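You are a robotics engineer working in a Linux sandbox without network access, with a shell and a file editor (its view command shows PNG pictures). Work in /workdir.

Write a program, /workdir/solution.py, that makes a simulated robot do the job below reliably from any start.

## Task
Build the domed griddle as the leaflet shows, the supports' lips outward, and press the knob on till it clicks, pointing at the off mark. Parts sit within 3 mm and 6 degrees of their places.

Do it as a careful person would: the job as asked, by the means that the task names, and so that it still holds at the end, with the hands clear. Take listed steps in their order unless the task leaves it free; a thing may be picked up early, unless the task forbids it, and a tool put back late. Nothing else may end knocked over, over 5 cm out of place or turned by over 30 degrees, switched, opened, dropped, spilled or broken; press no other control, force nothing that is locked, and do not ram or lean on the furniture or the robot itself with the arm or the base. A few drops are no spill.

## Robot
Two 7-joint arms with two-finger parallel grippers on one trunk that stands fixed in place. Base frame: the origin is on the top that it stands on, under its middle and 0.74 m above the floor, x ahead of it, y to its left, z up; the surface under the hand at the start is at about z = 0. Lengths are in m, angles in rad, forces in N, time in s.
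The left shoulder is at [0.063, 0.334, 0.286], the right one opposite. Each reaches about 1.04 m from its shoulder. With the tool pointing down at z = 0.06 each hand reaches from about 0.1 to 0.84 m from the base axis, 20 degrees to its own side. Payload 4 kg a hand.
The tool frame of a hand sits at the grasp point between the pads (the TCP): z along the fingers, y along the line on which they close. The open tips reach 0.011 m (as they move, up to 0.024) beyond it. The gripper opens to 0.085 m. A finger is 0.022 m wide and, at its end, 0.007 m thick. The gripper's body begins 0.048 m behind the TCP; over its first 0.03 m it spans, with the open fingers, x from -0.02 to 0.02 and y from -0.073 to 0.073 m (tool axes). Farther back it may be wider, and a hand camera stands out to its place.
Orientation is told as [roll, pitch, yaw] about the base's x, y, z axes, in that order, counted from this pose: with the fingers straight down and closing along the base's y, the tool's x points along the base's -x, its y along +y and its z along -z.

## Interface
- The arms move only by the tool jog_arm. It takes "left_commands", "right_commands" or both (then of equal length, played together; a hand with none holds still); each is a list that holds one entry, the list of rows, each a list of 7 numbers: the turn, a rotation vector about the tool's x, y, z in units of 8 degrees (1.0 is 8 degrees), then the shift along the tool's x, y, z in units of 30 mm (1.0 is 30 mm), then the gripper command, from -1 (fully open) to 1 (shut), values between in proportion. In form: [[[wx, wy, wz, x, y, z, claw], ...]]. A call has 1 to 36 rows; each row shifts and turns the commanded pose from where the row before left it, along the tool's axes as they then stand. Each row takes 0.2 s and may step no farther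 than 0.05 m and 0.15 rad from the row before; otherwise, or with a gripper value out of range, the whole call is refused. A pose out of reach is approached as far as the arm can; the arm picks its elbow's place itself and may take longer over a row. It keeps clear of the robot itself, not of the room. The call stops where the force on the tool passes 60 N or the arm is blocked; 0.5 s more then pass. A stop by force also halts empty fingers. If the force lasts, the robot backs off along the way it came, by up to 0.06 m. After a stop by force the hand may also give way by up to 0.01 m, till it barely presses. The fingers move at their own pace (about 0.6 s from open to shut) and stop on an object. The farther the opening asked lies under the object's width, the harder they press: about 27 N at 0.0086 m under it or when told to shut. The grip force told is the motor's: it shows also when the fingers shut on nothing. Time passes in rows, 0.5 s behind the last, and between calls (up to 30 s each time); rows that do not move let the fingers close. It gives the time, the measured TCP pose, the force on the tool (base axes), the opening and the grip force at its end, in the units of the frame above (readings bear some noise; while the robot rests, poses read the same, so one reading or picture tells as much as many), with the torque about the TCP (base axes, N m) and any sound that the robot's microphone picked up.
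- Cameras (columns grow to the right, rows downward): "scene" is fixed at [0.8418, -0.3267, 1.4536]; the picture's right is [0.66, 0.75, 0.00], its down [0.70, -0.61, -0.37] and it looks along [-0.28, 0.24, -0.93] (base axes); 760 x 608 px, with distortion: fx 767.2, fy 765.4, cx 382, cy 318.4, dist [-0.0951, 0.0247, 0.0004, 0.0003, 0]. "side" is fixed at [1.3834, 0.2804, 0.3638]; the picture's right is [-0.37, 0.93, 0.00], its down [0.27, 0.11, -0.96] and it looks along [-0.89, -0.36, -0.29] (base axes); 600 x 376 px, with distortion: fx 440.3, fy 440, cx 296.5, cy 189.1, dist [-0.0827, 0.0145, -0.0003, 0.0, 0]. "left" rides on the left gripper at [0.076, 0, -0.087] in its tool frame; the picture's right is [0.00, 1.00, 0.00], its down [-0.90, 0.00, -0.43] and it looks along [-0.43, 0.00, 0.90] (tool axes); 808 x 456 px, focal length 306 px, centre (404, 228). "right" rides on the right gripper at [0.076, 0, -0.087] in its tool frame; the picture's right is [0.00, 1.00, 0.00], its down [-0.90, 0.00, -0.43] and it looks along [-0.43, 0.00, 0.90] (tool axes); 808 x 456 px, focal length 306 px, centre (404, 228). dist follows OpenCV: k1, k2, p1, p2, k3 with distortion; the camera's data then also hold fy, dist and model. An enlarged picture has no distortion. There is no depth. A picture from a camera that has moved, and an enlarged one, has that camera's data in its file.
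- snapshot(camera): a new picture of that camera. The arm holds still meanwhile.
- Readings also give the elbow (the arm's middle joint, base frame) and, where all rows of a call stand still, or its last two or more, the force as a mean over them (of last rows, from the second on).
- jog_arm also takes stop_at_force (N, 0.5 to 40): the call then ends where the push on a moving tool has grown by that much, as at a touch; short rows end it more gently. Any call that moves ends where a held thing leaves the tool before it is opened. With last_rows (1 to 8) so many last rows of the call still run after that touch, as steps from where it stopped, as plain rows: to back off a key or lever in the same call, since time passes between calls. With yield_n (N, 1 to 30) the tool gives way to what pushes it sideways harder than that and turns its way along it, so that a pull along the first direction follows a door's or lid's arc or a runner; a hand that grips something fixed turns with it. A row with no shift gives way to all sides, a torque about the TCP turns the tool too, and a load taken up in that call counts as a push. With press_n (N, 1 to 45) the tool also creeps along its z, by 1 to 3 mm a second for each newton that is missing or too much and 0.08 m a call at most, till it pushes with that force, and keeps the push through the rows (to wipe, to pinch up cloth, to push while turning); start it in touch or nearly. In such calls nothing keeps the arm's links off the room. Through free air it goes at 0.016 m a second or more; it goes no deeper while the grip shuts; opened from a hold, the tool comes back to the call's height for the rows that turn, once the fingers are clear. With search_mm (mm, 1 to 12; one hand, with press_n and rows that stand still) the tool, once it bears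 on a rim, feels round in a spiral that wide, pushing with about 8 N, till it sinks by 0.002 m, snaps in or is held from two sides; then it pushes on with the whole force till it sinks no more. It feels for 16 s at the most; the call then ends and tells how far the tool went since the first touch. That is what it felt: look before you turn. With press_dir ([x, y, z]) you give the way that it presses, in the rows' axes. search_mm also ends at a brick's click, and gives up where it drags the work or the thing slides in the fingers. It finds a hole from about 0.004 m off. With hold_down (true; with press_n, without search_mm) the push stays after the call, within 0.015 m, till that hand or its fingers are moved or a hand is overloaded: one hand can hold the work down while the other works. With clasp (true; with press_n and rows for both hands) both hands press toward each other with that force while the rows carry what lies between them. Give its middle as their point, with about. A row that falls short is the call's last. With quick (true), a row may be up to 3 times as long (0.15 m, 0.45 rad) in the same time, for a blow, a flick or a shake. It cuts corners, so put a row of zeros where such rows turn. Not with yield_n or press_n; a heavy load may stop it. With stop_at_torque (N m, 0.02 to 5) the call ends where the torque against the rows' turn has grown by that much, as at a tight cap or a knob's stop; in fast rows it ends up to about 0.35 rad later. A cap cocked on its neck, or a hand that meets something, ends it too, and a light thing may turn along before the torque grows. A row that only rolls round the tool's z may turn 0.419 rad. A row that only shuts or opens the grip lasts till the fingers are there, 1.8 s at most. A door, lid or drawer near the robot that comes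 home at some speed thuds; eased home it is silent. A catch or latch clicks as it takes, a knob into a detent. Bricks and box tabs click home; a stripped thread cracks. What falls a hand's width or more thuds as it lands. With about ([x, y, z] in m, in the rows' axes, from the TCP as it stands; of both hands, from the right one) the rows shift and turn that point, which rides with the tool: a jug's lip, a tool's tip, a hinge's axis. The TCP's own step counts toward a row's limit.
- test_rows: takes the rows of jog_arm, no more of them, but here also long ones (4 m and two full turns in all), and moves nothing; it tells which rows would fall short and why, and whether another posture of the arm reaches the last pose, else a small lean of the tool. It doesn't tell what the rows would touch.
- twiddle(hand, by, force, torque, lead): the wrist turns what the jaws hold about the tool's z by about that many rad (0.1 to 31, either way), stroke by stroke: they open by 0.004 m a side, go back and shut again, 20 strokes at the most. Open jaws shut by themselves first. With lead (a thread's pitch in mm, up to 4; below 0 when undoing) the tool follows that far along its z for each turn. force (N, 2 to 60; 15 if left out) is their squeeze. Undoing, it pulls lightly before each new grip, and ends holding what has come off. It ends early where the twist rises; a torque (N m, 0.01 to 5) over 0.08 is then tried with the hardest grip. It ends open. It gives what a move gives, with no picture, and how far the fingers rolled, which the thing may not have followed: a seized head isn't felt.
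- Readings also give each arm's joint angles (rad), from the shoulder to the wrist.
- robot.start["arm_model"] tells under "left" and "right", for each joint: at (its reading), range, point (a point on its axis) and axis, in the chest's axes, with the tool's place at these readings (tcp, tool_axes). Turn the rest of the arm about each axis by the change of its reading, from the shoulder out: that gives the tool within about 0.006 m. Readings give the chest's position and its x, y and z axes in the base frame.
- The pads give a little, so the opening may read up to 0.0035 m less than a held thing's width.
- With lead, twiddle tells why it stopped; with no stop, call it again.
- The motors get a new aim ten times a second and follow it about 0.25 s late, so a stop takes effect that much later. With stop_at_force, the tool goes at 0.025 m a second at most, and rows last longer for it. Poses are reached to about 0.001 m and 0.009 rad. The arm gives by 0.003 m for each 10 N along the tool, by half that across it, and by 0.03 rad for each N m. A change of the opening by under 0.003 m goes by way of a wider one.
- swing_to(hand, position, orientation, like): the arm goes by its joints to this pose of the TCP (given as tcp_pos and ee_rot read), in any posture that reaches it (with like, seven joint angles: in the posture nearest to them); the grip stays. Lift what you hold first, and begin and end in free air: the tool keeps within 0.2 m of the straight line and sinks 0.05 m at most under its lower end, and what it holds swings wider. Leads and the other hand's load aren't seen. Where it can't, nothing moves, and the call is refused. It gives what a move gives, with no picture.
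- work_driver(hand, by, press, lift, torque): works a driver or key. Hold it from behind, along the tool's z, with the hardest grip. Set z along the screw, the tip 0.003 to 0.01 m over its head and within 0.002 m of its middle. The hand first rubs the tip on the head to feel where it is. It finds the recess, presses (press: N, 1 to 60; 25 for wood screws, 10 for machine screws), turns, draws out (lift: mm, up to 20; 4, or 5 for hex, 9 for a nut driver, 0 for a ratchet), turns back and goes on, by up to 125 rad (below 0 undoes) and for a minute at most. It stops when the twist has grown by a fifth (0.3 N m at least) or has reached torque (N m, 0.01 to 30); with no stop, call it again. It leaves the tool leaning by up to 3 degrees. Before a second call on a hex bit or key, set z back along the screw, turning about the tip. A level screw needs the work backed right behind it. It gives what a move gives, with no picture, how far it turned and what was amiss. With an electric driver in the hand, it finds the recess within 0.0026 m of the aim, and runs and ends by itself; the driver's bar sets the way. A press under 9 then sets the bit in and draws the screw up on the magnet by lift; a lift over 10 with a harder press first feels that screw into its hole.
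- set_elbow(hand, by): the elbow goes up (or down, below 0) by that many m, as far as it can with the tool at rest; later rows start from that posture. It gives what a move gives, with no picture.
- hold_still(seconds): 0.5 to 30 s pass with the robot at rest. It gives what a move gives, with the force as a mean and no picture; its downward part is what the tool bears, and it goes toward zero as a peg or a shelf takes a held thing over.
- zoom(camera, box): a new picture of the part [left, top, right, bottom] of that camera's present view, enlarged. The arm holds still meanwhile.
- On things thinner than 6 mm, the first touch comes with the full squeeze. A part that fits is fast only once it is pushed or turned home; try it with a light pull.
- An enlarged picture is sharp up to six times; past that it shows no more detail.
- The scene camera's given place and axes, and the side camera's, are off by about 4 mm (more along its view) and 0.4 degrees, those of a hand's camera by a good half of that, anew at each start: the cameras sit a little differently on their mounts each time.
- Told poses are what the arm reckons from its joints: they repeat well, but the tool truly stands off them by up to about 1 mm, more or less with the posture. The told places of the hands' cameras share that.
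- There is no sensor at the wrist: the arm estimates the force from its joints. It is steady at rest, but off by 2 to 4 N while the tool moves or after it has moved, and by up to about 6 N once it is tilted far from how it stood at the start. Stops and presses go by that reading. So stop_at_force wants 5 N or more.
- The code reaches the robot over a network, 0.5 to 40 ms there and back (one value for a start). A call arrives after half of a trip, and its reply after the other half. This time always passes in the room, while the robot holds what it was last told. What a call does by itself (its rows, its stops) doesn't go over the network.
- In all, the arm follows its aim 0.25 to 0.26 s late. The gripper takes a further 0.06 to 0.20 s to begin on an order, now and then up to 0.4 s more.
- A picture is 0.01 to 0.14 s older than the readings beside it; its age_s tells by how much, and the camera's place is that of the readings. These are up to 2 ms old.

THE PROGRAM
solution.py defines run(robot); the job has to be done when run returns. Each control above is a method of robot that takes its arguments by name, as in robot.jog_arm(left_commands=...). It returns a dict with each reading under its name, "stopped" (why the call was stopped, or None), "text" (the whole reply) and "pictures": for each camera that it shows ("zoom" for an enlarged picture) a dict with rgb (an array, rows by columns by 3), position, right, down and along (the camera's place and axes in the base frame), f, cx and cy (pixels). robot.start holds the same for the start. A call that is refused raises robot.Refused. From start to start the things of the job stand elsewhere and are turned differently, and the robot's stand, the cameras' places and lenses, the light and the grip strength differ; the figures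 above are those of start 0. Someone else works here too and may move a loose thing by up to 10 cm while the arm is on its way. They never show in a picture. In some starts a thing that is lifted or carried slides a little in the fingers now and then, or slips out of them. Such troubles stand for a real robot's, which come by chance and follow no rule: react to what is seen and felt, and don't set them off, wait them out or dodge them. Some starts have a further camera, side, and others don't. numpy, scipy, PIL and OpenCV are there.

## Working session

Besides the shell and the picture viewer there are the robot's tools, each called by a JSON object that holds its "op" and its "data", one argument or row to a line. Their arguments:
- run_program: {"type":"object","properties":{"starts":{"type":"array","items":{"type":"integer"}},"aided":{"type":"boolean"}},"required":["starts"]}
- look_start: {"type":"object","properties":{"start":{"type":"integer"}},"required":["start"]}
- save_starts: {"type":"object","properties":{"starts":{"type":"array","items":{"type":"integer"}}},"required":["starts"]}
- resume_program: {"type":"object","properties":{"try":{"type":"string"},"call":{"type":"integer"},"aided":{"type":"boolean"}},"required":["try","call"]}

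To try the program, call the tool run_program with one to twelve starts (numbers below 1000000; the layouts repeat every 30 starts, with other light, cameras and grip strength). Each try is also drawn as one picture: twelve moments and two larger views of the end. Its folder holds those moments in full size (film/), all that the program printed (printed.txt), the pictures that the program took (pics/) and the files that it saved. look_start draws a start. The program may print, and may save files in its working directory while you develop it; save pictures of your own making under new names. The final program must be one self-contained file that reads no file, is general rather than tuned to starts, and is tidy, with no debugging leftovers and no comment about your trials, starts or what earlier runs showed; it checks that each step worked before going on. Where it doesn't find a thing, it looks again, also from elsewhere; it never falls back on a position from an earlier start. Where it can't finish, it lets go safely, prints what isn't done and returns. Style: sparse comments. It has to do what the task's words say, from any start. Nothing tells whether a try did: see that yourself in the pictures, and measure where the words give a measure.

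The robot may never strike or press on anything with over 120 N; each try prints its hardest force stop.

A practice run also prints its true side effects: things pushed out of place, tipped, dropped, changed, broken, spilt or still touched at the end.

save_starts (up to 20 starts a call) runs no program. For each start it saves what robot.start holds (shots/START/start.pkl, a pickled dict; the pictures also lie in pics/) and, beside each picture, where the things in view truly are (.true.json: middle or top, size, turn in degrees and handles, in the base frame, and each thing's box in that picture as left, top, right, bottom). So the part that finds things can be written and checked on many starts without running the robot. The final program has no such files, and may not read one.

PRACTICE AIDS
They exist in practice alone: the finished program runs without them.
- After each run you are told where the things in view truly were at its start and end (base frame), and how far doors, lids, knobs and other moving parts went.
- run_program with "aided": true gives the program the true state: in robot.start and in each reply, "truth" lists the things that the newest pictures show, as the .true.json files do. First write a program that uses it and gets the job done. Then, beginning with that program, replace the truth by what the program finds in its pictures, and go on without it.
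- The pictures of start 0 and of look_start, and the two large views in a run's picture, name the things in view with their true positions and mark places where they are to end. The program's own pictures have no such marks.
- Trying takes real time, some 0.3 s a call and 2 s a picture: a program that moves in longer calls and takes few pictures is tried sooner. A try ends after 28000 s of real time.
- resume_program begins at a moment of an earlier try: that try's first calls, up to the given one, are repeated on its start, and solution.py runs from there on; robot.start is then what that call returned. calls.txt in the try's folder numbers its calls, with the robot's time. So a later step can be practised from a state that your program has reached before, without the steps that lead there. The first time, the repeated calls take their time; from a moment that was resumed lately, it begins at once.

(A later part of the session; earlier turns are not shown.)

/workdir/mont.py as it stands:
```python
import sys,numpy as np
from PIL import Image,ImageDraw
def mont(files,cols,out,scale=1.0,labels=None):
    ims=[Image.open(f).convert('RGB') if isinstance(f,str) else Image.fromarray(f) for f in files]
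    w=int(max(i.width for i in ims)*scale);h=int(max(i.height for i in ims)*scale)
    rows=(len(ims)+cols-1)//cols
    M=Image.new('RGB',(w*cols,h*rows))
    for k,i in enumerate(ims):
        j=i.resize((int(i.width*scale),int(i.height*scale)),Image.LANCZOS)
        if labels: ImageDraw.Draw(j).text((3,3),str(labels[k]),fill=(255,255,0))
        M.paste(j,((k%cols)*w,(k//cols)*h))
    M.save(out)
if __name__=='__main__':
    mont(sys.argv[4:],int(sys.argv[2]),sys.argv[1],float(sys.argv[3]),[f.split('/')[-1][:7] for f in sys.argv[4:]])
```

```bash
cd /workdir && cat src/c_models.py src/j_rig.py src/k_worker.py; cat replay.py
```

```text
# ---------------------------------------------------------------- the things, in metres

PLATE = 0.04
PLATE_HALF = np.array([0.115, 0.1375])
BURNER = np.array([0.0, 0.0225, 0.0])
STEM = np.array([0.0, -0.106, 0.0])
SOCKETS = [frame(BURNER, yaw=a) @ frame(0.0975 * X) for a in np.radians([90, 210, 330])]
TABLE_HALF = np.array([0.6, 0.425])
HANDLE = np.array([0.13, 0.0, 0.022])


def base_shape():
    solids = [corners([-0.115, 0.115], [-0.1375, 0.1375], [0.01, PLATE]),
              disc(0.003, PLATE, PLATE + 0.023, count=16) + BURNER + 0.035 * X,
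              disc(0.003, PLATE, PLATE + 0.015, 0.0009, 16) + STEM]
    paint = PLATE + 0.0003
    marks = [circle(0.0157, PLATE) + BURNER, rectangle([-0.1002, 0.1002], [-0.135, -0.077], paint),
             np.array([[0, -0.0888, paint], [0.0042, -0.0786, paint], [-0.0042, -0.0786, paint]])]
    for T in SOCKETS:
        solids.append(apply(T, corners([-0.0139, 0.0139], [-0.012, 0.012], [PLATE, PLATE + 0.0116])))
        marks.append(apply(T, rectangle([-0.0075, 0.0075], [-0.0055, 0.0055], PLATE + 0.0116)))
    return Shape(solids, [(m, Z) for m in marks], 0.0015)


def dome_shape():
    ball = (0.1**2 + 0.045**2) / 0.09
    rings = [circle(r, 0.055 - ball + np.sqrt(ball**2 - r**2), 48) for r in np.linspace(0.1, 0.01, 6)]
    solids = [np.vstack([circle(0.1, 0, 48)] + rings)]
    for side in (1, -1):
        solids.append(disc(0.009, -0.034, 0.034, 0.002, 20)[:, [0, 2, 1]] + HANDLE * [side, 1, 1])
        solids += [corners([side * 0.085, side * 0.13], [y * 0.018, y * 0.026], [0.0215, 0.0235]) for y in (1, -1)]
    return Shape(solids, spacing=0.003)


def leaflet_shape():
    slope = frame((0, -0.0965, 0.003), turn(np.radians(59.8) * X))
    board = apply(slope, corners([-0.21, 0.21], [0, 0.303], [-0.002, 0]))
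    strut = apply(slope, rectangle([-0.18, 0.18], [0.01, 0.29], -0.003))
    panels = [rectangle([-0.2015, 0.2015], [0.009, 0.272], 0), rectangle([-0.067, 0.067], [0.009, 0.272], 0),
              rectangle([-0.2015, 0.2015], [0.097, 0.184], 0)]
    return Shape([board, corners([-0.21, 0.21], [-0.092, 0.097], [0, 0.003]), np.vstack([strut, strut * [1, 1, 0]])],
                 [(apply(slope, panel), slope[:3, 2]) for panel in panels], 0.005)


FORK = [corners([0.025, 0.0397], [s * 0.0042, s * 0.0076], [0.016, 0.024]) for s in (1, -1)]
POINTER = rectangle([-0.0017, 0.0017], [0.0008, 0.0152], 0.0215)
LIP = np.vstack([corners([0.0042, 0.0109], [-0.0066, 0.0066], [0.0407]),
                 corners([0.0087, 0.0109], [-0.0066, 0.0066], [0.0517])])
RACK_HOLES = [frame((x, 0, 0.005)) for x in (-0.06, 0, 0.06)]

SHAPES = {
    "base": base_shape(),
    "body": Shape([disc(0.015, 0, 0.017, 0.0008), disc(0.0259, 0.016, 0.022, 0.0008),
                   disc(0.0259, 0.022, 0.032, 0.0008)] + FORK,
                  [(circle(0.0192, 0.032, 36), Z), (circle(0.011, 0, 36), -Z)], 0.0015),
    "ring": Shape([disc(0.0177, 0, 0.01, 0.0008), disc(0.0277, 0.009, 0.022, 0.0005)],
                  [(circle(0.0153, 0.022, 36), Z), (circle(0.0153, 0, 36), -Z)], 0.0015),
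    "cap": Shape([disc(0.014, 0, 0.01, 0.001), disc(0.028, 0.007, 0.017, 0.0018)], spacing=0.0015),
    "knob": Shape([disc(0.0165, 0, 0.0143, 0.0005), disc(0.0165, 0.0143, 0.021, 0.002)],
                  [(POINTER, Z), (circle(0.0038, 0, 16), -Z)], 0.0015),
    "support": Shape([corners([-0.0068, 0.0068], [-0.0046, 0.0046], [0, 0.011]),
                      corners([-0.0109, 0.0109], [-0.0066, 0.0066], [0.011, 0.0407]), LIP]),
    "dome": dome_shape(),
    "rack": Shape([corners([-0.08, 0.08], [-0.016, 0.016], [0, 0.016])],
                  [(apply(T, rectangle([-0.0075, 0.0075], [-0.0055, 0.0055], 0.011)), Z) for T in RACK_HOLES], 0.003),
    "leaflet": leaflet_shape(),
    "trunk": Shape([disc(0.052, 0, 0.08, count=12), corners([-0.125, 0.082], [-0.032, 0.032], [0.065, 0.13]),
                    np.vstack([circle(0.024, 0.1, 8) + 0.01 * X, circle(0.024, 0.9, 8) - 0.232 * X]),
                    corners([-0.3, -0.09], [-0.06, 0.06], [0.75, 0.95])], spacing=1),
    "column": Shape([disc(0.056, 0, 0.33, count=12)], spacing=1),
}
# The rim of the lip's narrow top shows only as an outline.
SHAPES["support"].sharp &= SHAPES["support"].points[:, 2] < 0.0515

# Where each part ends, on the base; the supports have a socket each.
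SEATS = {
    "body": [frame(BURNER + 0.024 * Z)],
    "ring": [frame(BURNER + 0.048 * Z)],
    "cap": [frame(BURNER + 0.0635 * Z)],
    "support": [raised(T, 0.041) for T in SOCKETS],
    "knob": [frame(STEM + 0.041 * Z)],
    "dome": [frame(BURNER + 0.0817 * Z)],
}
ROUND = ("ring", "cap")


def tip_of(gap):
    """How far the finger tips reach past the TCP; they swing out as the gripper shuts."""
    return 0.0572 * np.sqrt(1 - (gap / 0.1143 - 0.094) ** 2) - 0.0324


def hand_balls(gap):
    """Centres (tool frame) and radii of balls that cover the hand."""
    tip, half = tip_of(gap), gap / 2
    across, along = (-0.0095, -0.005, 0, 0.005, 0.0095), tip - np.array([0.0015, 0.007, 0.014, 0.023, 0.033])
    finger = [(*p, 0.0015) for p in corners(across, [half + 0.0015], along)]
    finger += [(*p, 0.0015) for p in corners(across[::2], [half + 0.006], along[:1])]
    finger += [(*p, 0.004) for p in corners([-0.0065, 0, 0.0065], [half + 0.0095], along[1:] - 0.003)]
    finger += [(0, half + 0.014, tip - 0.053, 0.016), (0, 0.03 + 0.6 * half, -0.06, 0.019),
               (0, 0.042 + 0.3 * half, -0.08, 0.019), (0, 0.017, -0.068, 0.021), (0.058, 0.02, -0.155, 0.03)]
    rest = [(0, 0, -0.1, 0.042), (0, 0, -0.135, 0.043), (-0.042, 0, -0.1, 0.026), (0.081, 0, -0.098, 0.025),
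            (0.055, 0, -0.11, 0.015)]
    balls = np.vstack([finger, np.array(finger) * [1, -1, 1, 1], rest])
    return balls[:, :3], balls[:, 3]


def hand_outline(gap):
    """The parts of the hand that its own camera sees."""
    tip, half = tip_of(gap), gap / 2
    finger = [corners([-0.0125, 0.0125], [half - 0.0005, half + 0.016], [tip + 0.0015, tip - 0.04]),
              np.vstack([corners([-0.016, 0.016], [half - 0.003, half + 0.033], [tip - 0.04]),
                         corners([-0.021, 0.021], [0.002, 0.075], [-0.075])])]
    palm = corners([-0.021, 0.021], [-0.035, 0.035], [-0.046, -0.08])
    return finger + [f * [1, -1, 1] for f in finger] + [palm]


# ---------------------------------------------------------------- the robot


class Rig:
    """The robot's controls and cameras, spoken to in poses."""

    def __init__(self, robot):
        self.robot, self.state = robot, robot.start
        self.arms = {hand: Arm(self.state["arm_model"][hand], self.state["chest position"]) for hand in HANDS}
        self.lenses = {hand: View(self.state["pictures"][hand]) for hand in HANDS}
        self.claws, self.held = dict.fromkeys(HANDS, -1.0), dict.fromkeys(HANDS)
        self.aims = {hand: self.tool(hand) for hand in HANDS}
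        self.fixes, self.tints, self.heard = {}, {}, ""

    def tool(self, hand):
        axes = Rotation.from_euler("xyz", self.state[hand + "_ee_rot"]).as_matrix() @ TOOL_DOWN
        return frame(self.state[hand + "_tcp_pos"], axes)

    def joints(self, hand):
        return np.array(self.state[hand + "_joint angles"], float)

    def gap(self, hand):
        return float(np.clip(self.state[hand + "_finger_gap"], 0, 0.085))

    def loads(self):
        return {hand: load for hand, load in self.held.items() if load}

    def call(self, control, **arguments):
        """Works a control; returns why it stopped, if it did."""
        try:
            self.state = getattr(self.robot, control)(**arguments)
        except self.robot.Refused as refusal:
            raise Refusal(f"{control} was refused: {refusal}") from None
        self.heard += str(self.state.get("heard", ""))
        for hand, load in self.loads().items():
            if self.gap(hand) < 0.0025:
                self.held[hand], self.aims = None, {hand: self.tool(hand) for hand in HANDS}
                raise Slip(f"the {load.thing.kind} slipped out of the fingers", self.tool(hand)[:3, 3])
        return self.state["stopped"]

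    def commands(self, paths):
        commands = {}
        for hand, poses in paths.items():
            steps = [inv(A) @ B for A, B in zip([self.aims[hand], *poses], poses)]
            rows = [np.r_[np.degrees(turn_vector(S[:3, :3])) / 8, S[:3, 3] / 0.03, self.claws[hand]] for S in steps]
            commands[hand + "_commands"] = [np.array(rows).tolist()]
        return commands

    def reaches(self, paths):
        return "fall short" not in self.robot.test_rows(**self.commands(paths))["text"]

    def jog(self, paths, **options):
        """Takes each hand through its poses, one a row; returns why it stopped, if it did."""
        for first in range(0, len(next(iter(paths.values()))), 36):
            chunks = {hand: poses[first:first + 36] for hand, poses in paths.items()}
            stopped = self.call("jog_arm", **self.commands(chunks), **options)
            for hand, poses in chunks.items():
                distance, angle = apart(poses[-1], self.tool(hand))
                astray = stopped or "press_n" in options or distance > 0.004 or angle > 0.03
                self.aims[hand] = self.tool(hand) if astray else poses[-1]
            if stopped:
                return stopped
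        return None

    def move_together(self, ways, stride=0.04, rest=0, **options):
        """Takes each hand along straight lines through its poses, all in step."""
        paths = {hand: [self.aims[hand]] for hand in ways}
        for goals in zip(*ways.values()):
            count = max(len(line(path[-1], goal, stride)) for path, goal in zip(paths.values(), goals))
            for path, goal in zip(paths.values(), goals):
                path += [between(path[-1], goal, (k + 1) / count) for k in range(count)]
        return self.jog({hand: path[1:] + path[-1:] * rest for hand, path in paths.items()}, **options)

    def move(self, hand, *poses, **options):
        return self.move_together({hand: poses}, **options)

    def press(self, hand, force, **options):
        self.jog({hand: [self.aims[hand]] * 6}, press_n=force, press_dir=(-self.tool(hand)[2, :3]).tolist(), **options)

    def settle(self, hand, T):
        """Brings the tool onto T, and corrects the aim where the arm stays off it."""
        for _ in range(3):
            if self.move(hand, T, stride=0.01, rest=2):
                raise Trouble("the hand met something")
            distance, angle = apart(self.tool(hand), T)
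            if distance < 0.0006 and angle < 0.012:
                return
            self.aims[hand] = between(T, self.tool(hand), 0.7)

    def fingers(self, gaps):
        """Opens each hand to its gap; 0 shuts it."""
        self.claws.update({hand: float(np.clip(1 - gap / 0.0425, -1, 1)) for hand, gap in gaps.items()})
        if self.move_together({hand: () for hand in gaps}, rest=1):
            self.move_together({hand: () for hand in gaps}, rest=1)

    def swing(self, hand, goal):
        """Goes to a posture along the straight line of the joints, in legs short enough to stay on it."""
        arm, start = self.arms[hand], self.joints(hand)
        way = arm.chain(np.linspace(start, goal, 12))[2][:, :3, 3]
        bulge = np.linalg.norm(way - np.linspace(way[0], way[-1], 12), axis=1).max()
        if bulge > 0.14 or way[:, 2].min() < min(way[0, 2], way[-1, 2]) - 0.03:
            self.swing(hand, (start + goal) / 2)
            self.swing(hand, goal)
        elif np.abs(goal - start).max() > 0.01:
            T = arm.tool(goal)
            stopped = self.call("swing_to", hand=hand, position=T[:3, 3].tolist(), like=goal.tolist(),
                                orientation=Rotation.from_matrix(T[:3, :3] @ TOOL_DOWN).as_euler("xyz").tolist())
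            self.aims[hand] = self.tool(hand)
            if stopped:
                arm.shunned.append(goal)
                raise Trouble(stopped)

    def view(self, camera, picture, wide=True):
        """The picture as a view, with the arms blanked out and the colours sorted."""
        view = View(picture, self.fixes.get(camera), self.tool(camera) if camera in HANDS else None)
        solids = []
        for hand, arm in self.arms.items():
            centres, radii = arm.balls(arm.chain(self.joints(hand))[0])
            solids += [c + 1.15 * r * BALL for c, r in zip(centres[0], radii)]
            if hand == camera:
                solids += [apply(view.tool, s) for s in hand_outline(self.gap(hand))]
            else:
                centres, radii = hand_balls(self.gap(hand))
                solids += [c + (r + 0.012) * BALL for c, r in zip(apply(self.tool(hand), centres), radii)]
        view.draw(view.clear, solids, 0)
        tint = table_tint(view) if wide else None
        if tint is not None:
            self.tints[camera] = tint
        if camera in self.tints:
            sort_colours(view, self.tints[camera])
        else:
            view.colours = dict.fromkeys(COLOURS, np.zeros(view.clear.shape, "f4"))
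        return view

    def snapshot(self, camera):
        return self.view(camera, self.robot.snapshot(camera=camera)["pictures"][camera])

    def zoom(self, hand, points, margin):
        """An enlarged view that takes in the points with that margin (m) round them."""
        lens = self.lenses[hand]
        lens.pose = self.tool(hand) @ frame(CAMERA_AT, CAMERA_AXES) @ self.fixes.get(hand, np.eye(4))
        pixels = lens.project(np.vstack([points + margin * way for way in BALL]))
        low, high = pixels.min(0), pixels.max(0)
        size = lens.size * np.clip(((high - low) / lens.size).max(), 1 / 6, 1)
        corner = np.clip((low + high - size) / 2, 0, lens.size - size)
        box = [int(v) for v in (*corner, *(corner + size))]
        return self.view(hand, self.robot.zoom(camera=hand, box=box)["pictures"]["zoom"], wide=False)


# ---------------------------------------------------------------- getting about


class Mover:
    """Moves the arms about the room."""

    def __init__(self, robot):
        self.rig = Rig(robot)
        self.room = Room(self.rig)

    def travel(self, hand, goal):
        """Takes the arm to a posture; False if there is no way."""
        rig, arm = self.rig, self.rig.arms[hand]
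        for _ in range(4):
            route = self.room.route(hand, goal)
            if route is None:
                break
            try:
                for q in route:
                    rig.swing(hand, q)
                    if q is not goal and np.abs(np.subtract(*arm.chain([q, rig.joints(hand)])[0])).max() > 0.02:
                        break
                else:
                    return True
            except Refusal:
                break
        arm.shunned.append(goal)
        return False

    def park(self, hand, way, stay):
        """Takes the arm out of the other one's postures: those on its way, and most of all those of its stay."""
        for _ in range(3):
            goal = self.room.parking(hand, way, stay)
            if np.abs(goal - self.rig.joints(hand)).max() < 0.2 or self.travel(hand, goal):
                return True
        return False

    def reach(self, hand, goal, *later):
        """Like travel, with the other arm making way, also for the postures that are to follow."""
        room, idle, stay = self.room, other(hand), np.array([goal, *later])
        way = np.linspace(self.rig.joints(hand), goal, 6)
        if room.arms_apart(hand, way[1:]).min() < 0.06 or room.arms_apart(hand, stay).min() < 0.1:
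            if not self.park(idle, way, stay) and not self.rig.held[hand]:
                self.park(hand, *[self.rig.joints(idle)[None]] * 2)
                self.park(idle, np.linspace(self.rig.joints(hand), goal, 6), stay)
        return self.travel(hand, goal)

    def go(self, hand, goal, *later):
        if not self.reach(hand, goal, *later):
            raise Trouble(f"the {hand} arm has no free way")

    def visit(self, point, distance, hands=HANDS, unlike=()):
        """Brings a hand's camera to bear on the point, from another side than the given views; returns that hand."""
        options = []
        for hand in hands:
            q, cost = self.room.lookouts(hand, point, distance)
            axes = self.rig.arms[hand].chain(q)[2][:, :3, 0]
            cost = cost + sum(2 * (axes @ view.tool[:3, 0] - 0.1).clip(0) for view in unlike)
            options += [(c, hand, posture) for c, posture in zip(cost, q)]
        for _, hand, q in sorted(options, key=lambda option: option[0])[:40:10]:
            if self.reach(hand, q):
                return hand
        raise Trouble("a place can't be looked at")


from dev import *
G=load(); globals().update(G)
np.set_printoptions(precision=2,suppress=True,linewidth=170)
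def views_in(run):
    return pickle.load(open(f'/workdir/runs/{run}/views.pkl','rb'))
def view_of(d):
    v=View(dict(d['pic'],rgb=cv2.imdecode(d['png'],1)),d['fix'],d['tool']); v.clear=cv2.imdecode(d['clear'],0)
    if d['tint'] is not None: sort_colours(v,d['tint'])
    return v
def finder_of(d):
    f=Job.__new__(Job); f.rig=SimpleNamespace(held=dict.fromkeys(HANDS),loads=dict,arms={},fixes={}); r=f.room=Room.__new__(Room); r.things=[]; r.table=d['table']; r.walls=d['walls']; f.refuted=[]; f.tour=[]
    for k,T,seat in d['things']:
        t=Thing(k,T); t.seat=None if seat is None else SEATS[k][seat]; r.things.append(t)
    return f
def err(d,kind,T):
    c=apply(T,SHAPES[kind].middle); L=d['truth'].get(kind,[])
    if not L: return None
    t=min(L,key=lambda t:np.linalg.norm(c-t['centre'])); return np.r_[(c-t['centre'])*1e3,np.degrees(wrap(yaw_of(T)-np.radians(t['yaw']))),t['tilt']]
```

```bash
cd /workdir && cat dev.py; ls; ls shots | tr '\n' ' '; grep -l "plan_drag" *.py; cat devhook.py; sed -n 215,262p runs/034_start163/calls.txt | cut -c1-120
```

```text
import json,glob,pickle,sys,numpy as np,cv2
from PIL import Image
from mont import mont
STARTS=sorted([int(x.split('/')[-1]) for x in glob.glob('/workdir/shots/*')])
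def start(s): return pickle.load(open(f'/workdir/shots/{s}/start.pkl','rb'))
def truth(s):
    T={}
    for f in glob.glob(f'/workdir/shots/{s}/pics/*.true.json'):
        for t in json.load(open(f))['things']: T[(t['name'],tuple(t['centre']))]=t
    return [t for k,t in sorted(T.items())]
def one(T,n): return [t for t in T if n==t['name'].split()[-1]][0]
def loadpic(f):
    d=json.load(open(f[:-4]+'.json')); d['rgb']=np.array(Image.open(f).convert('RGB')); return d
def lastrun(k=1): return sorted(glob.glob('/workdir/runs/*'))[-k]
def load(*names):
    g={}
    for f in sorted(glob.glob('/workdir/src/*.py')):
        if not names or f.split('/')[-1][0] in names: exec(compile(open(f).read(),f,'exec'),g)
    return g
def overlay(g,view,items,col=(0,255,0),up=1):
    im=cv2.resize(view.rgb,None,fx=up,fy=up,interpolation=cv2.INTER_CUBIC)
    for sh,T in items:
        p,px,n=g['edge_samples'](sh,T,view)
        for u in (px+.5)*up-.5: cv2.circle(im,(int(u[0]*16),int(u[1]*16)),10,col,-1,cv2.LINE_AA,4)
    return im
def rect(view,T,xs,ys,res):
    u,v=np.meshgrid(np.arange(xs[0],xs[1],res),np.arange(ys[1],ys[0],-res))
    P=np.stack([u,v,0*u],-1)@T[:3,:3].T+T[:3,3]; uv=view.project(P).astype('f4')
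    return cv2.remap(view.rgb,uv,None,cv2.INTER_LINEAR)
def grid(im,xs,ys,res,step):
    im=im.copy()
    for x in np.arange(np.ceil(xs[0]/step),xs[1]/step):
        u=int(round((x*step-xs[0])/res)); im[::3,min(u,im.shape[1]-1)]=(0,255,0); cv2.putText(im,str(int(round(x*step*1000))),(u+1,10),0,0.35,(255,255,0))
    for y in np.arange(np.ceil(ys[0]/step),ys[1]/step):
        v=int(round((ys[1]-y*step)/res)); im[min(v,im.shape[0]-1),::3]=(0,255,0); cv2.putText(im,str(int(round(y*step*1000))),(1,v-1),0,0.35,(255,255,0))
    return im
alltruth.txt
build.sh
byc.py
dev.py
devhook.py
drops.py
e1.py
ed.py
endcheck.py
exp.py
fake.py
fix.npy
geo.pkl
geo.py
geo2.py
geo3.py
harness.py
held.py
lg.sh
lib0.py
mont.py
pics
reg.py
regshow.py
replay.py
runs
shots
slips.py
solution.py
src
start0
stats.py
t.py
t1.py
t10.py
t11.py
t12.py
t13.py
t14.py
t15.py
t16.py
t17.py
t18.py
t19.py
t2.py
t20.py
t3.py
t4.py
t5.py
t6.py
t7.py
t8.py
t9.py
unaided.py
v
0 1 10 12 14 15 16 17 18 19 2 20 21 22 23 24 25 26 27 28 29 3 4 41 43 5 6 7 8 9 devhook.py
solution.py
t1.py


# ================= dev tracing =================
import pickle, time, traceback
np.set_printoptions(precision=4, suppress=True, linewidth=200)
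LOG = open("log.txt", "w")
DEV = SimpleNamespace(truth={}, rig=None, n=0, views=[], calls=0)
def log(*a):
    print(f"[{DEV.calls:3d} {DEV.rig.state['clock'] if DEV.rig else 0:6.1f}]", *a, file=LOG, flush=True)
def mm(v): return np.round(np.array(v) * 1e3, 1)
def ps(T): return f"{mm(T[:3,3])} yaw{np.degrees(yaw_of(T)):.1f} up{np.round(T[2,:3],2)}"
class Spy:
    def __init__(s, robot): s.robot = robot; s.start = robot.start; s.Refused = robot.Refused; s.note(robot.start)
    def note(s, r):
        for t in r.get("truth", []) or []:
            k = t["name"].split()[-1]
            L = DEV.truth.setdefault(k, [])
            L[:] = [u for u in L if k == "support" and np.linalg.norm(np.array(u["centre"]) - t["centre"]) > 0.01] + [t]
    def __getattr__(s, name):
        def f(**k):
            DEV.calls += 1
            try: r = getattr(s.robot, name)(**k)
            except s.robot.Refused as e: log("REFUSED", name, e, {a: np.round(b, 2) for a, b in k.items() if a in ("position", "like")}, k.get("hand"), [DEV.rig.joints(h) for h in HANDS]); raise
            s.note(r)
            if name == "test_rows": log("  . test", r["text"][:200])
            elif name not in ("zoom", "snapshot"):
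                hs = [h for h in HANDS if h + "_commands" in k or k.get("hand") == h]
                o = {a: b for a, b in k.items() if "commands" not in a and a not in ("position", "orientation", "like", "hand", "press_dir")}
                n = max([len(k[h + "_commands"][0]) for h in HANDS if h + "_commands" in k] + [0])
                log("  .", name[:5], n, *[f"{a[:5]}={b}" for a, b in o.items()], *[f"{h[0]}{mm(r[h+'_tcp_pos'])} F{np.round(r[h+'_ft_force'],1)} g{r[h+'_finger_gap']}" for h in hs],
                    f"dq{np.abs(np.array(k['like'])-r[k['hand']+'_joint angles']).max():.2f}" if "like" in k else "", "STOP " + r["stopped"].split(";")[0][8:110].replace("the force on the tool changed by as much as was asked", "touch") if r["stopped"] else "", "HEARD " + str(r["heard"]) if r.get("heard") else "",
                    *[l[:200] for l in r["text"].split("\n") if not l.startswith(("left", "right", "clock", "chest", "heard", "stopped")) and l.strip()], *[l[:200] for l in r["text"].split("\n") if "short" in l])
            return r
        return f
def versus(kind, T):
    c = apply(T, SHAPES[kind].middle); L = DEV.truth.get(kind, [])
    if not L: return ""
    t = min(L, key=lambda t: np.linalg.norm(c - t["centre"]))
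    return f" ERR{mm(c - t['centre'])} dyaw{np.degrees(wrap(yaw_of(T) - np.radians(t['yaw']))):.1f} tilt{t['tilt']}"
def trace(owner, name, show=None):
    f = getattr(owner, name) if owner else globals()[name]
    def g(*a, **k):
        t0 = time.process_time()
        if not show: log(">", name, *[x.kind if isinstance(x, Thing) else x for x in a[1:] if isinstance(x, (Thing, str))])
        try: r = f(*a, **k)
        except Trouble as e: log("!", name, e); raise
        except Exception: log("!!!", traceback.format_exc()); raise
        if show: log(name, show(r, *a, **k), f"{time.process_time()-t0:.1f}s")
        return r
    setattr(owner, name, g) if owner else globals().__setitem__(name, g)
def draw_fit(tag, shape, T, view):
    im = view.rgb.copy(); im[view.clear == 0] = im[view.clear == 0] // 4 * 3 + np.array([0, 0, 60], "u1")
    for u in edge_samples(shape, T, view)[1]: cv2.circle(im, (int(u[0] * 16), int(u[1] * 16)), 12, (0, 255, 0), -1, cv2.LINE_AA, 4)
    DEV.n += 1; cv2.imwrite(f"f{DEV.calls:03d}_{DEV.n:03d}_{tag}.jpg", im[..., ::-1], [cv2.IMWRITE_JPEG_QUALITY, 88])
def kind_of(shape): return [k for k, s in SHAPES.items() if s is shape][0]
_view = Rig.view
def dump_things(): return [(t.kind, t.pose, None if t.seat is None else [s is t.seat for s in SEATS[t.kind]].index(True)) for t in DEV.room.things]
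def view(self, camera, picture, wide=True):
    DEV.rig = self; v = DEV.last = _view(self, camera, picture, wide); v.tag = DEV.calls
    pic = {k: x for k, x in picture.items() if k != "rgb"}
    DEV.views.append(dict(call=DEV.calls, camera=camera, pic=pic, png=cv2.imencode(".png", picture["rgb"])[1], clear=cv2.imencode(".png", v.clear)[1], fix=self.fixes.get(camera), tool=v.tool, tint=self.tints.get(camera), wide=wide,
                          held={h: (l.thing.kind, l.grip) for h, l in self.held.items() if l}, things=dump_things(), table=DEV.room.table, walls=DEV.room.walls, q={h: self.joints(h) for h in HANDS}, truth={k: list(x) for k, x in DEV.truth.items()}))
    return v
Rig.view = view
_room = Room.__init__
def room_init(self, rig): _room(self, rig); DEV.room = self; DEV.rig = rig
Room.__init__ = room_init
def show_examine(r, s, thing, views, *a, **k):
    draw_fit("ex_" + thing.kind, thing.shape, r.pose, views[-1])
    return f"{thing.kind} {bool(r)} col{r.colour:.2f} edg{r.edges:.2f} {ps(r.pose)}{versus(thing.kind, r.pose)}"
trace(Finder, "examine", show_examine)
def show_base(r, s, views, *a, **k):
    b = s.room.one("base"); draw_fit("base", b.shape, b.pose, views[-1]); return f"{ps(b.pose)}{versus('base', b.pose)} share{DEV.share:.2f}"
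trace(Finder, "measure_base", show_base)
_fe = fit_edges
def fit_edges(*a, **k):
    r = _fe(*a, **k); DEV.share = r[1]; DEV.x = r[0]; return r
_fp = fit_round
def fit_round(shape, T, views, *a, **k):
    r = _fp(shape, T, views, *a, **k)
    log(kind_of(shape), "fit", ps(r[0]), versus(kind_of(shape), r[0]), f"share{r[1]:.2f}")
    if shape is SHAPES["dome"]:
        for v in views: draw_fit("dome", shape, r[0], v)
    return r
_id = identify
def identify(*a, **k): DEV.seen = _id(*a, **k); return DEV.seen
_cal = Finder.calibrate
def cal(s, hand):
    new = hand not in s.rig.fixes; _cal(s, hand)
    if new: log("calibrate", hand, mm(DEV.x[:3]), np.degrees(DEV.x[3:6]), f"share{DEV.share:.2f}", ps(s.room.one("base").pose), versus("base", s.room.one("base").pose))
Finder.calibrate = cal
def show_held(r, s, hand, view, *a, **k):
    l = s.rig.held[hand]; draw_fit("held_" + l.thing.kind, l.thing.shape, view.tool @ l.grip, view)
    return f"{l.thing.kind} change {r[0]*1e3:.1f}mm {np.degrees(r[1]):.1f}deg {versus(l.thing.kind, view.tool @ l.grip)}"
trace(Job, "in_hand", show_held)
trace(None, "plan_move", lambda r, room, t, goal, *a, **k: f"{t.kind} " + (f"{r.hand} goal{ps(r.goal)} c{r.cost:.1f} w{r.width} lean{np.degrees(np.arccos(-0.99999*(t.pose @ r.tool)[2,2])):.0f} q{np.round(r.start,2)}" if r else "NONE"))
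for n in ("plan_carry", "plan_drag"): trace(None, n, lambda r, *a, **k: "NONE" if not r else f"c{r.cost:.1f} {ps(r.goal)} " + " ".join(f"{h} w{g.width} lean{np.degrees(np.arccos(-0.99999*g.tool[2,2])):.0f} q{np.round(g.track[0],2)}..{np.round(g.track[-1],2)}" for h, g in r.grips.items()))
_route = Room.route
def route(s, hand, goal):
    t0 = time.process_time(); r = _route(s, hand, goal)
    if r is None or len(r) > 1: log("route", hand, r and len(r), f"{time.process_time()-t0:.1f}s")
    return r
Room.route = route
trace(Rig, "settle", lambda r, s, hand, T, *a: f"{mm(s.tool(hand)[:3,3]-T[:3,3])} {np.round(np.degrees(turn_vector(s.tool(hand)[:3,:3] @ T[:3,:3].T)),2)}")
_spot = Finder.spot
def spot(s, views):
    n = len(s.room.things); _spot(s, views)
    for t in s.room.things[n:]: log("spotted", t.kind, ps(t.pose), versus(t.kind, t.pose))
Finder.spot = spot
def show_sits(r, s, thing, *a):
    draw_fit("sits_" + thing.kind, thing.shape, DEV.seen.pose, DEV.last)
    return f"{thing.kind} {r} off {ps(inv(s.room.one('base').pose @ thing.seat) @ DEV.seen.pose)} col{DEV.seen.colour:.2f} edg{DEV.seen.edges:.2f}{versus(thing.kind, DEV.seen.pose)}"
trace(Job, "sits", show_sits)
trace(Job, "lower", lambda r, s, hand, tool, *a: f"{r} {mm(s.rig.tool(hand)[:3,3]-tool[:3,3])}")
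trace(Job, "carry", lambda r, s, *a, **k: " ".join(f"q{np.round(s.rig.joints(h),2)}" for h in HANDS))
for n in ("fit_part", "fit_dome", "take", "set_down", "check", "inspect", "ease_down"): trace(Job, n)
for n in ("study", "comb", "forget"): trace(Finder, n)
FORCE = 0.3
DOME_SLIP = False
_carry = Job.carry
def carry(s, *poses, **k):
    if DOME_SLIP and len(s.rig.loads()) == 2 and len(poses) == 2 and not hasattr(DEV, "domed"):
        DEV.domed = True; _carry(s, poses[0], between(poses[0], poses[1], DEV.rng.choice([0.05, 0.3, 0.6, 0.95])))
        DEV.pending = HANDS[DEV.rng.integers(2)]; drop(s.rig)
    return _carry(s, *poses, **k)
Job.carry = carry
_take = Job.take
def take(s, plan, replan):
    plan = _take(s, plan, replan)
    if not hasattr(DEV, "rng"): DEV.rng = np.random.default_rng(int(s.rig.robot.start["pictures"]["scene"]["rgb"].astype(int).sum())); DEV.forced = []
    if DEV.rng.random() < FORCE and DEV.forced.count(plan.thing.kind) < 1 + (plan.thing.kind == "support"):
        DEV.forced.append(plan.thing.kind); DEV.pending = plan.hand
        if DEV.rng.random() < 0.55: drop(s.rig)
    return plan
def drop(rig):
    hand, DEV.pending = DEV.pending, None; log("FORCED DROP", rig.held[hand].thing.kind, mm(rig.tool(hand)[:3, 3]))
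    rig.robot.robot.jog_arm(**{hand + "_commands": [[[0] * 6 + [max(-1, 1 - (rig.gap(hand) + 0.02) / 0.0425)]] * 3]})
    rig.robot.robot.jog_arm(**{hand + "_commands": [[[0] * 6 + [1]]]}); DEV.calls += 2
    rig.move(hand, rig.aims[hand], rest=1)
_swing = Rig.swing
def swing(s, hand, goal):
    if getattr(DEV, "pending", None) == hand and s.held[hand]:
        DEV.pending = None; _swing(s, hand, s.joints(hand) + DEV.rng.uniform(0.3, 1) * (goal - s.joints(hand))); DEV.pending = hand; drop(s)
    _swing(s, hand, goal)
Rig.swing = swing
Job.take = take
_run = run
def run(robot):
    try: _run(Spy(robot))
    except Exception: log(traceback.format_exc()); print(traceback.format_exc()[-600:])
    finally:
        pickle.dump(DEV.views, open("views.pkl", "wb")); print("calls", DEV.calls, "clock", DEV.rig.state["clock"])
215 375.6 s swing_to
216 375.7 s snapshot
217 396.5 s swing_to
218 398.8 s swing_to
219 398.8 s snapshot
220 399.1 s zoom
221 399.4 s zoom
222 399.6 s zoom
223 399.9 s zoom
224 400.1 s zoom
225 402.6 s swing_to
226 402.6 s snapshot
227 420.8 s swing_to
228 420.8 s snapshot
229 421.1 s zoom
230 421.3 s zoom
231 421.5 s zoom
232 421.8 s zoom
233 422.0 s zoom
234 424.4 s swing_to
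235 424.5 s snapshot
236 441.5 s swing_to
237 441.6 s snapshot
238 441.8 s zoom
239 442.1 s zoom
240 442.3 s zoom
241 442.5 s zoom
242 442.7 s zoom
243 445.1 s swing_to
244 445.2 s snapshot
245 460.2 s swing_to
246 460.2 s snapshot
247 460.5 s zoom
248 460.7 s zoom
249 461.0 s zoom
250 461.2 s zoom
251 461.4 s zoom
252 464.6 s swing_to
253 464.6 s snapshot
254 481.7 s swing_to
255 481.8 s snapshot
256 482.0 s zoom
257 482.3 s zoom
258 482.5 s zoom
259 482.7 s zoom
260 482.9 s zoom
261 485.3 s swing_to
262 485.4 s snapshot
```

{"op": "save_starts", "data": {
  "starts": [163]
}}

```text
shots/163: start.pkl, pics/000_scene.true.json, pics/000_right.true.json, pics/000_left.true.json, pics/000_side.true.json
```

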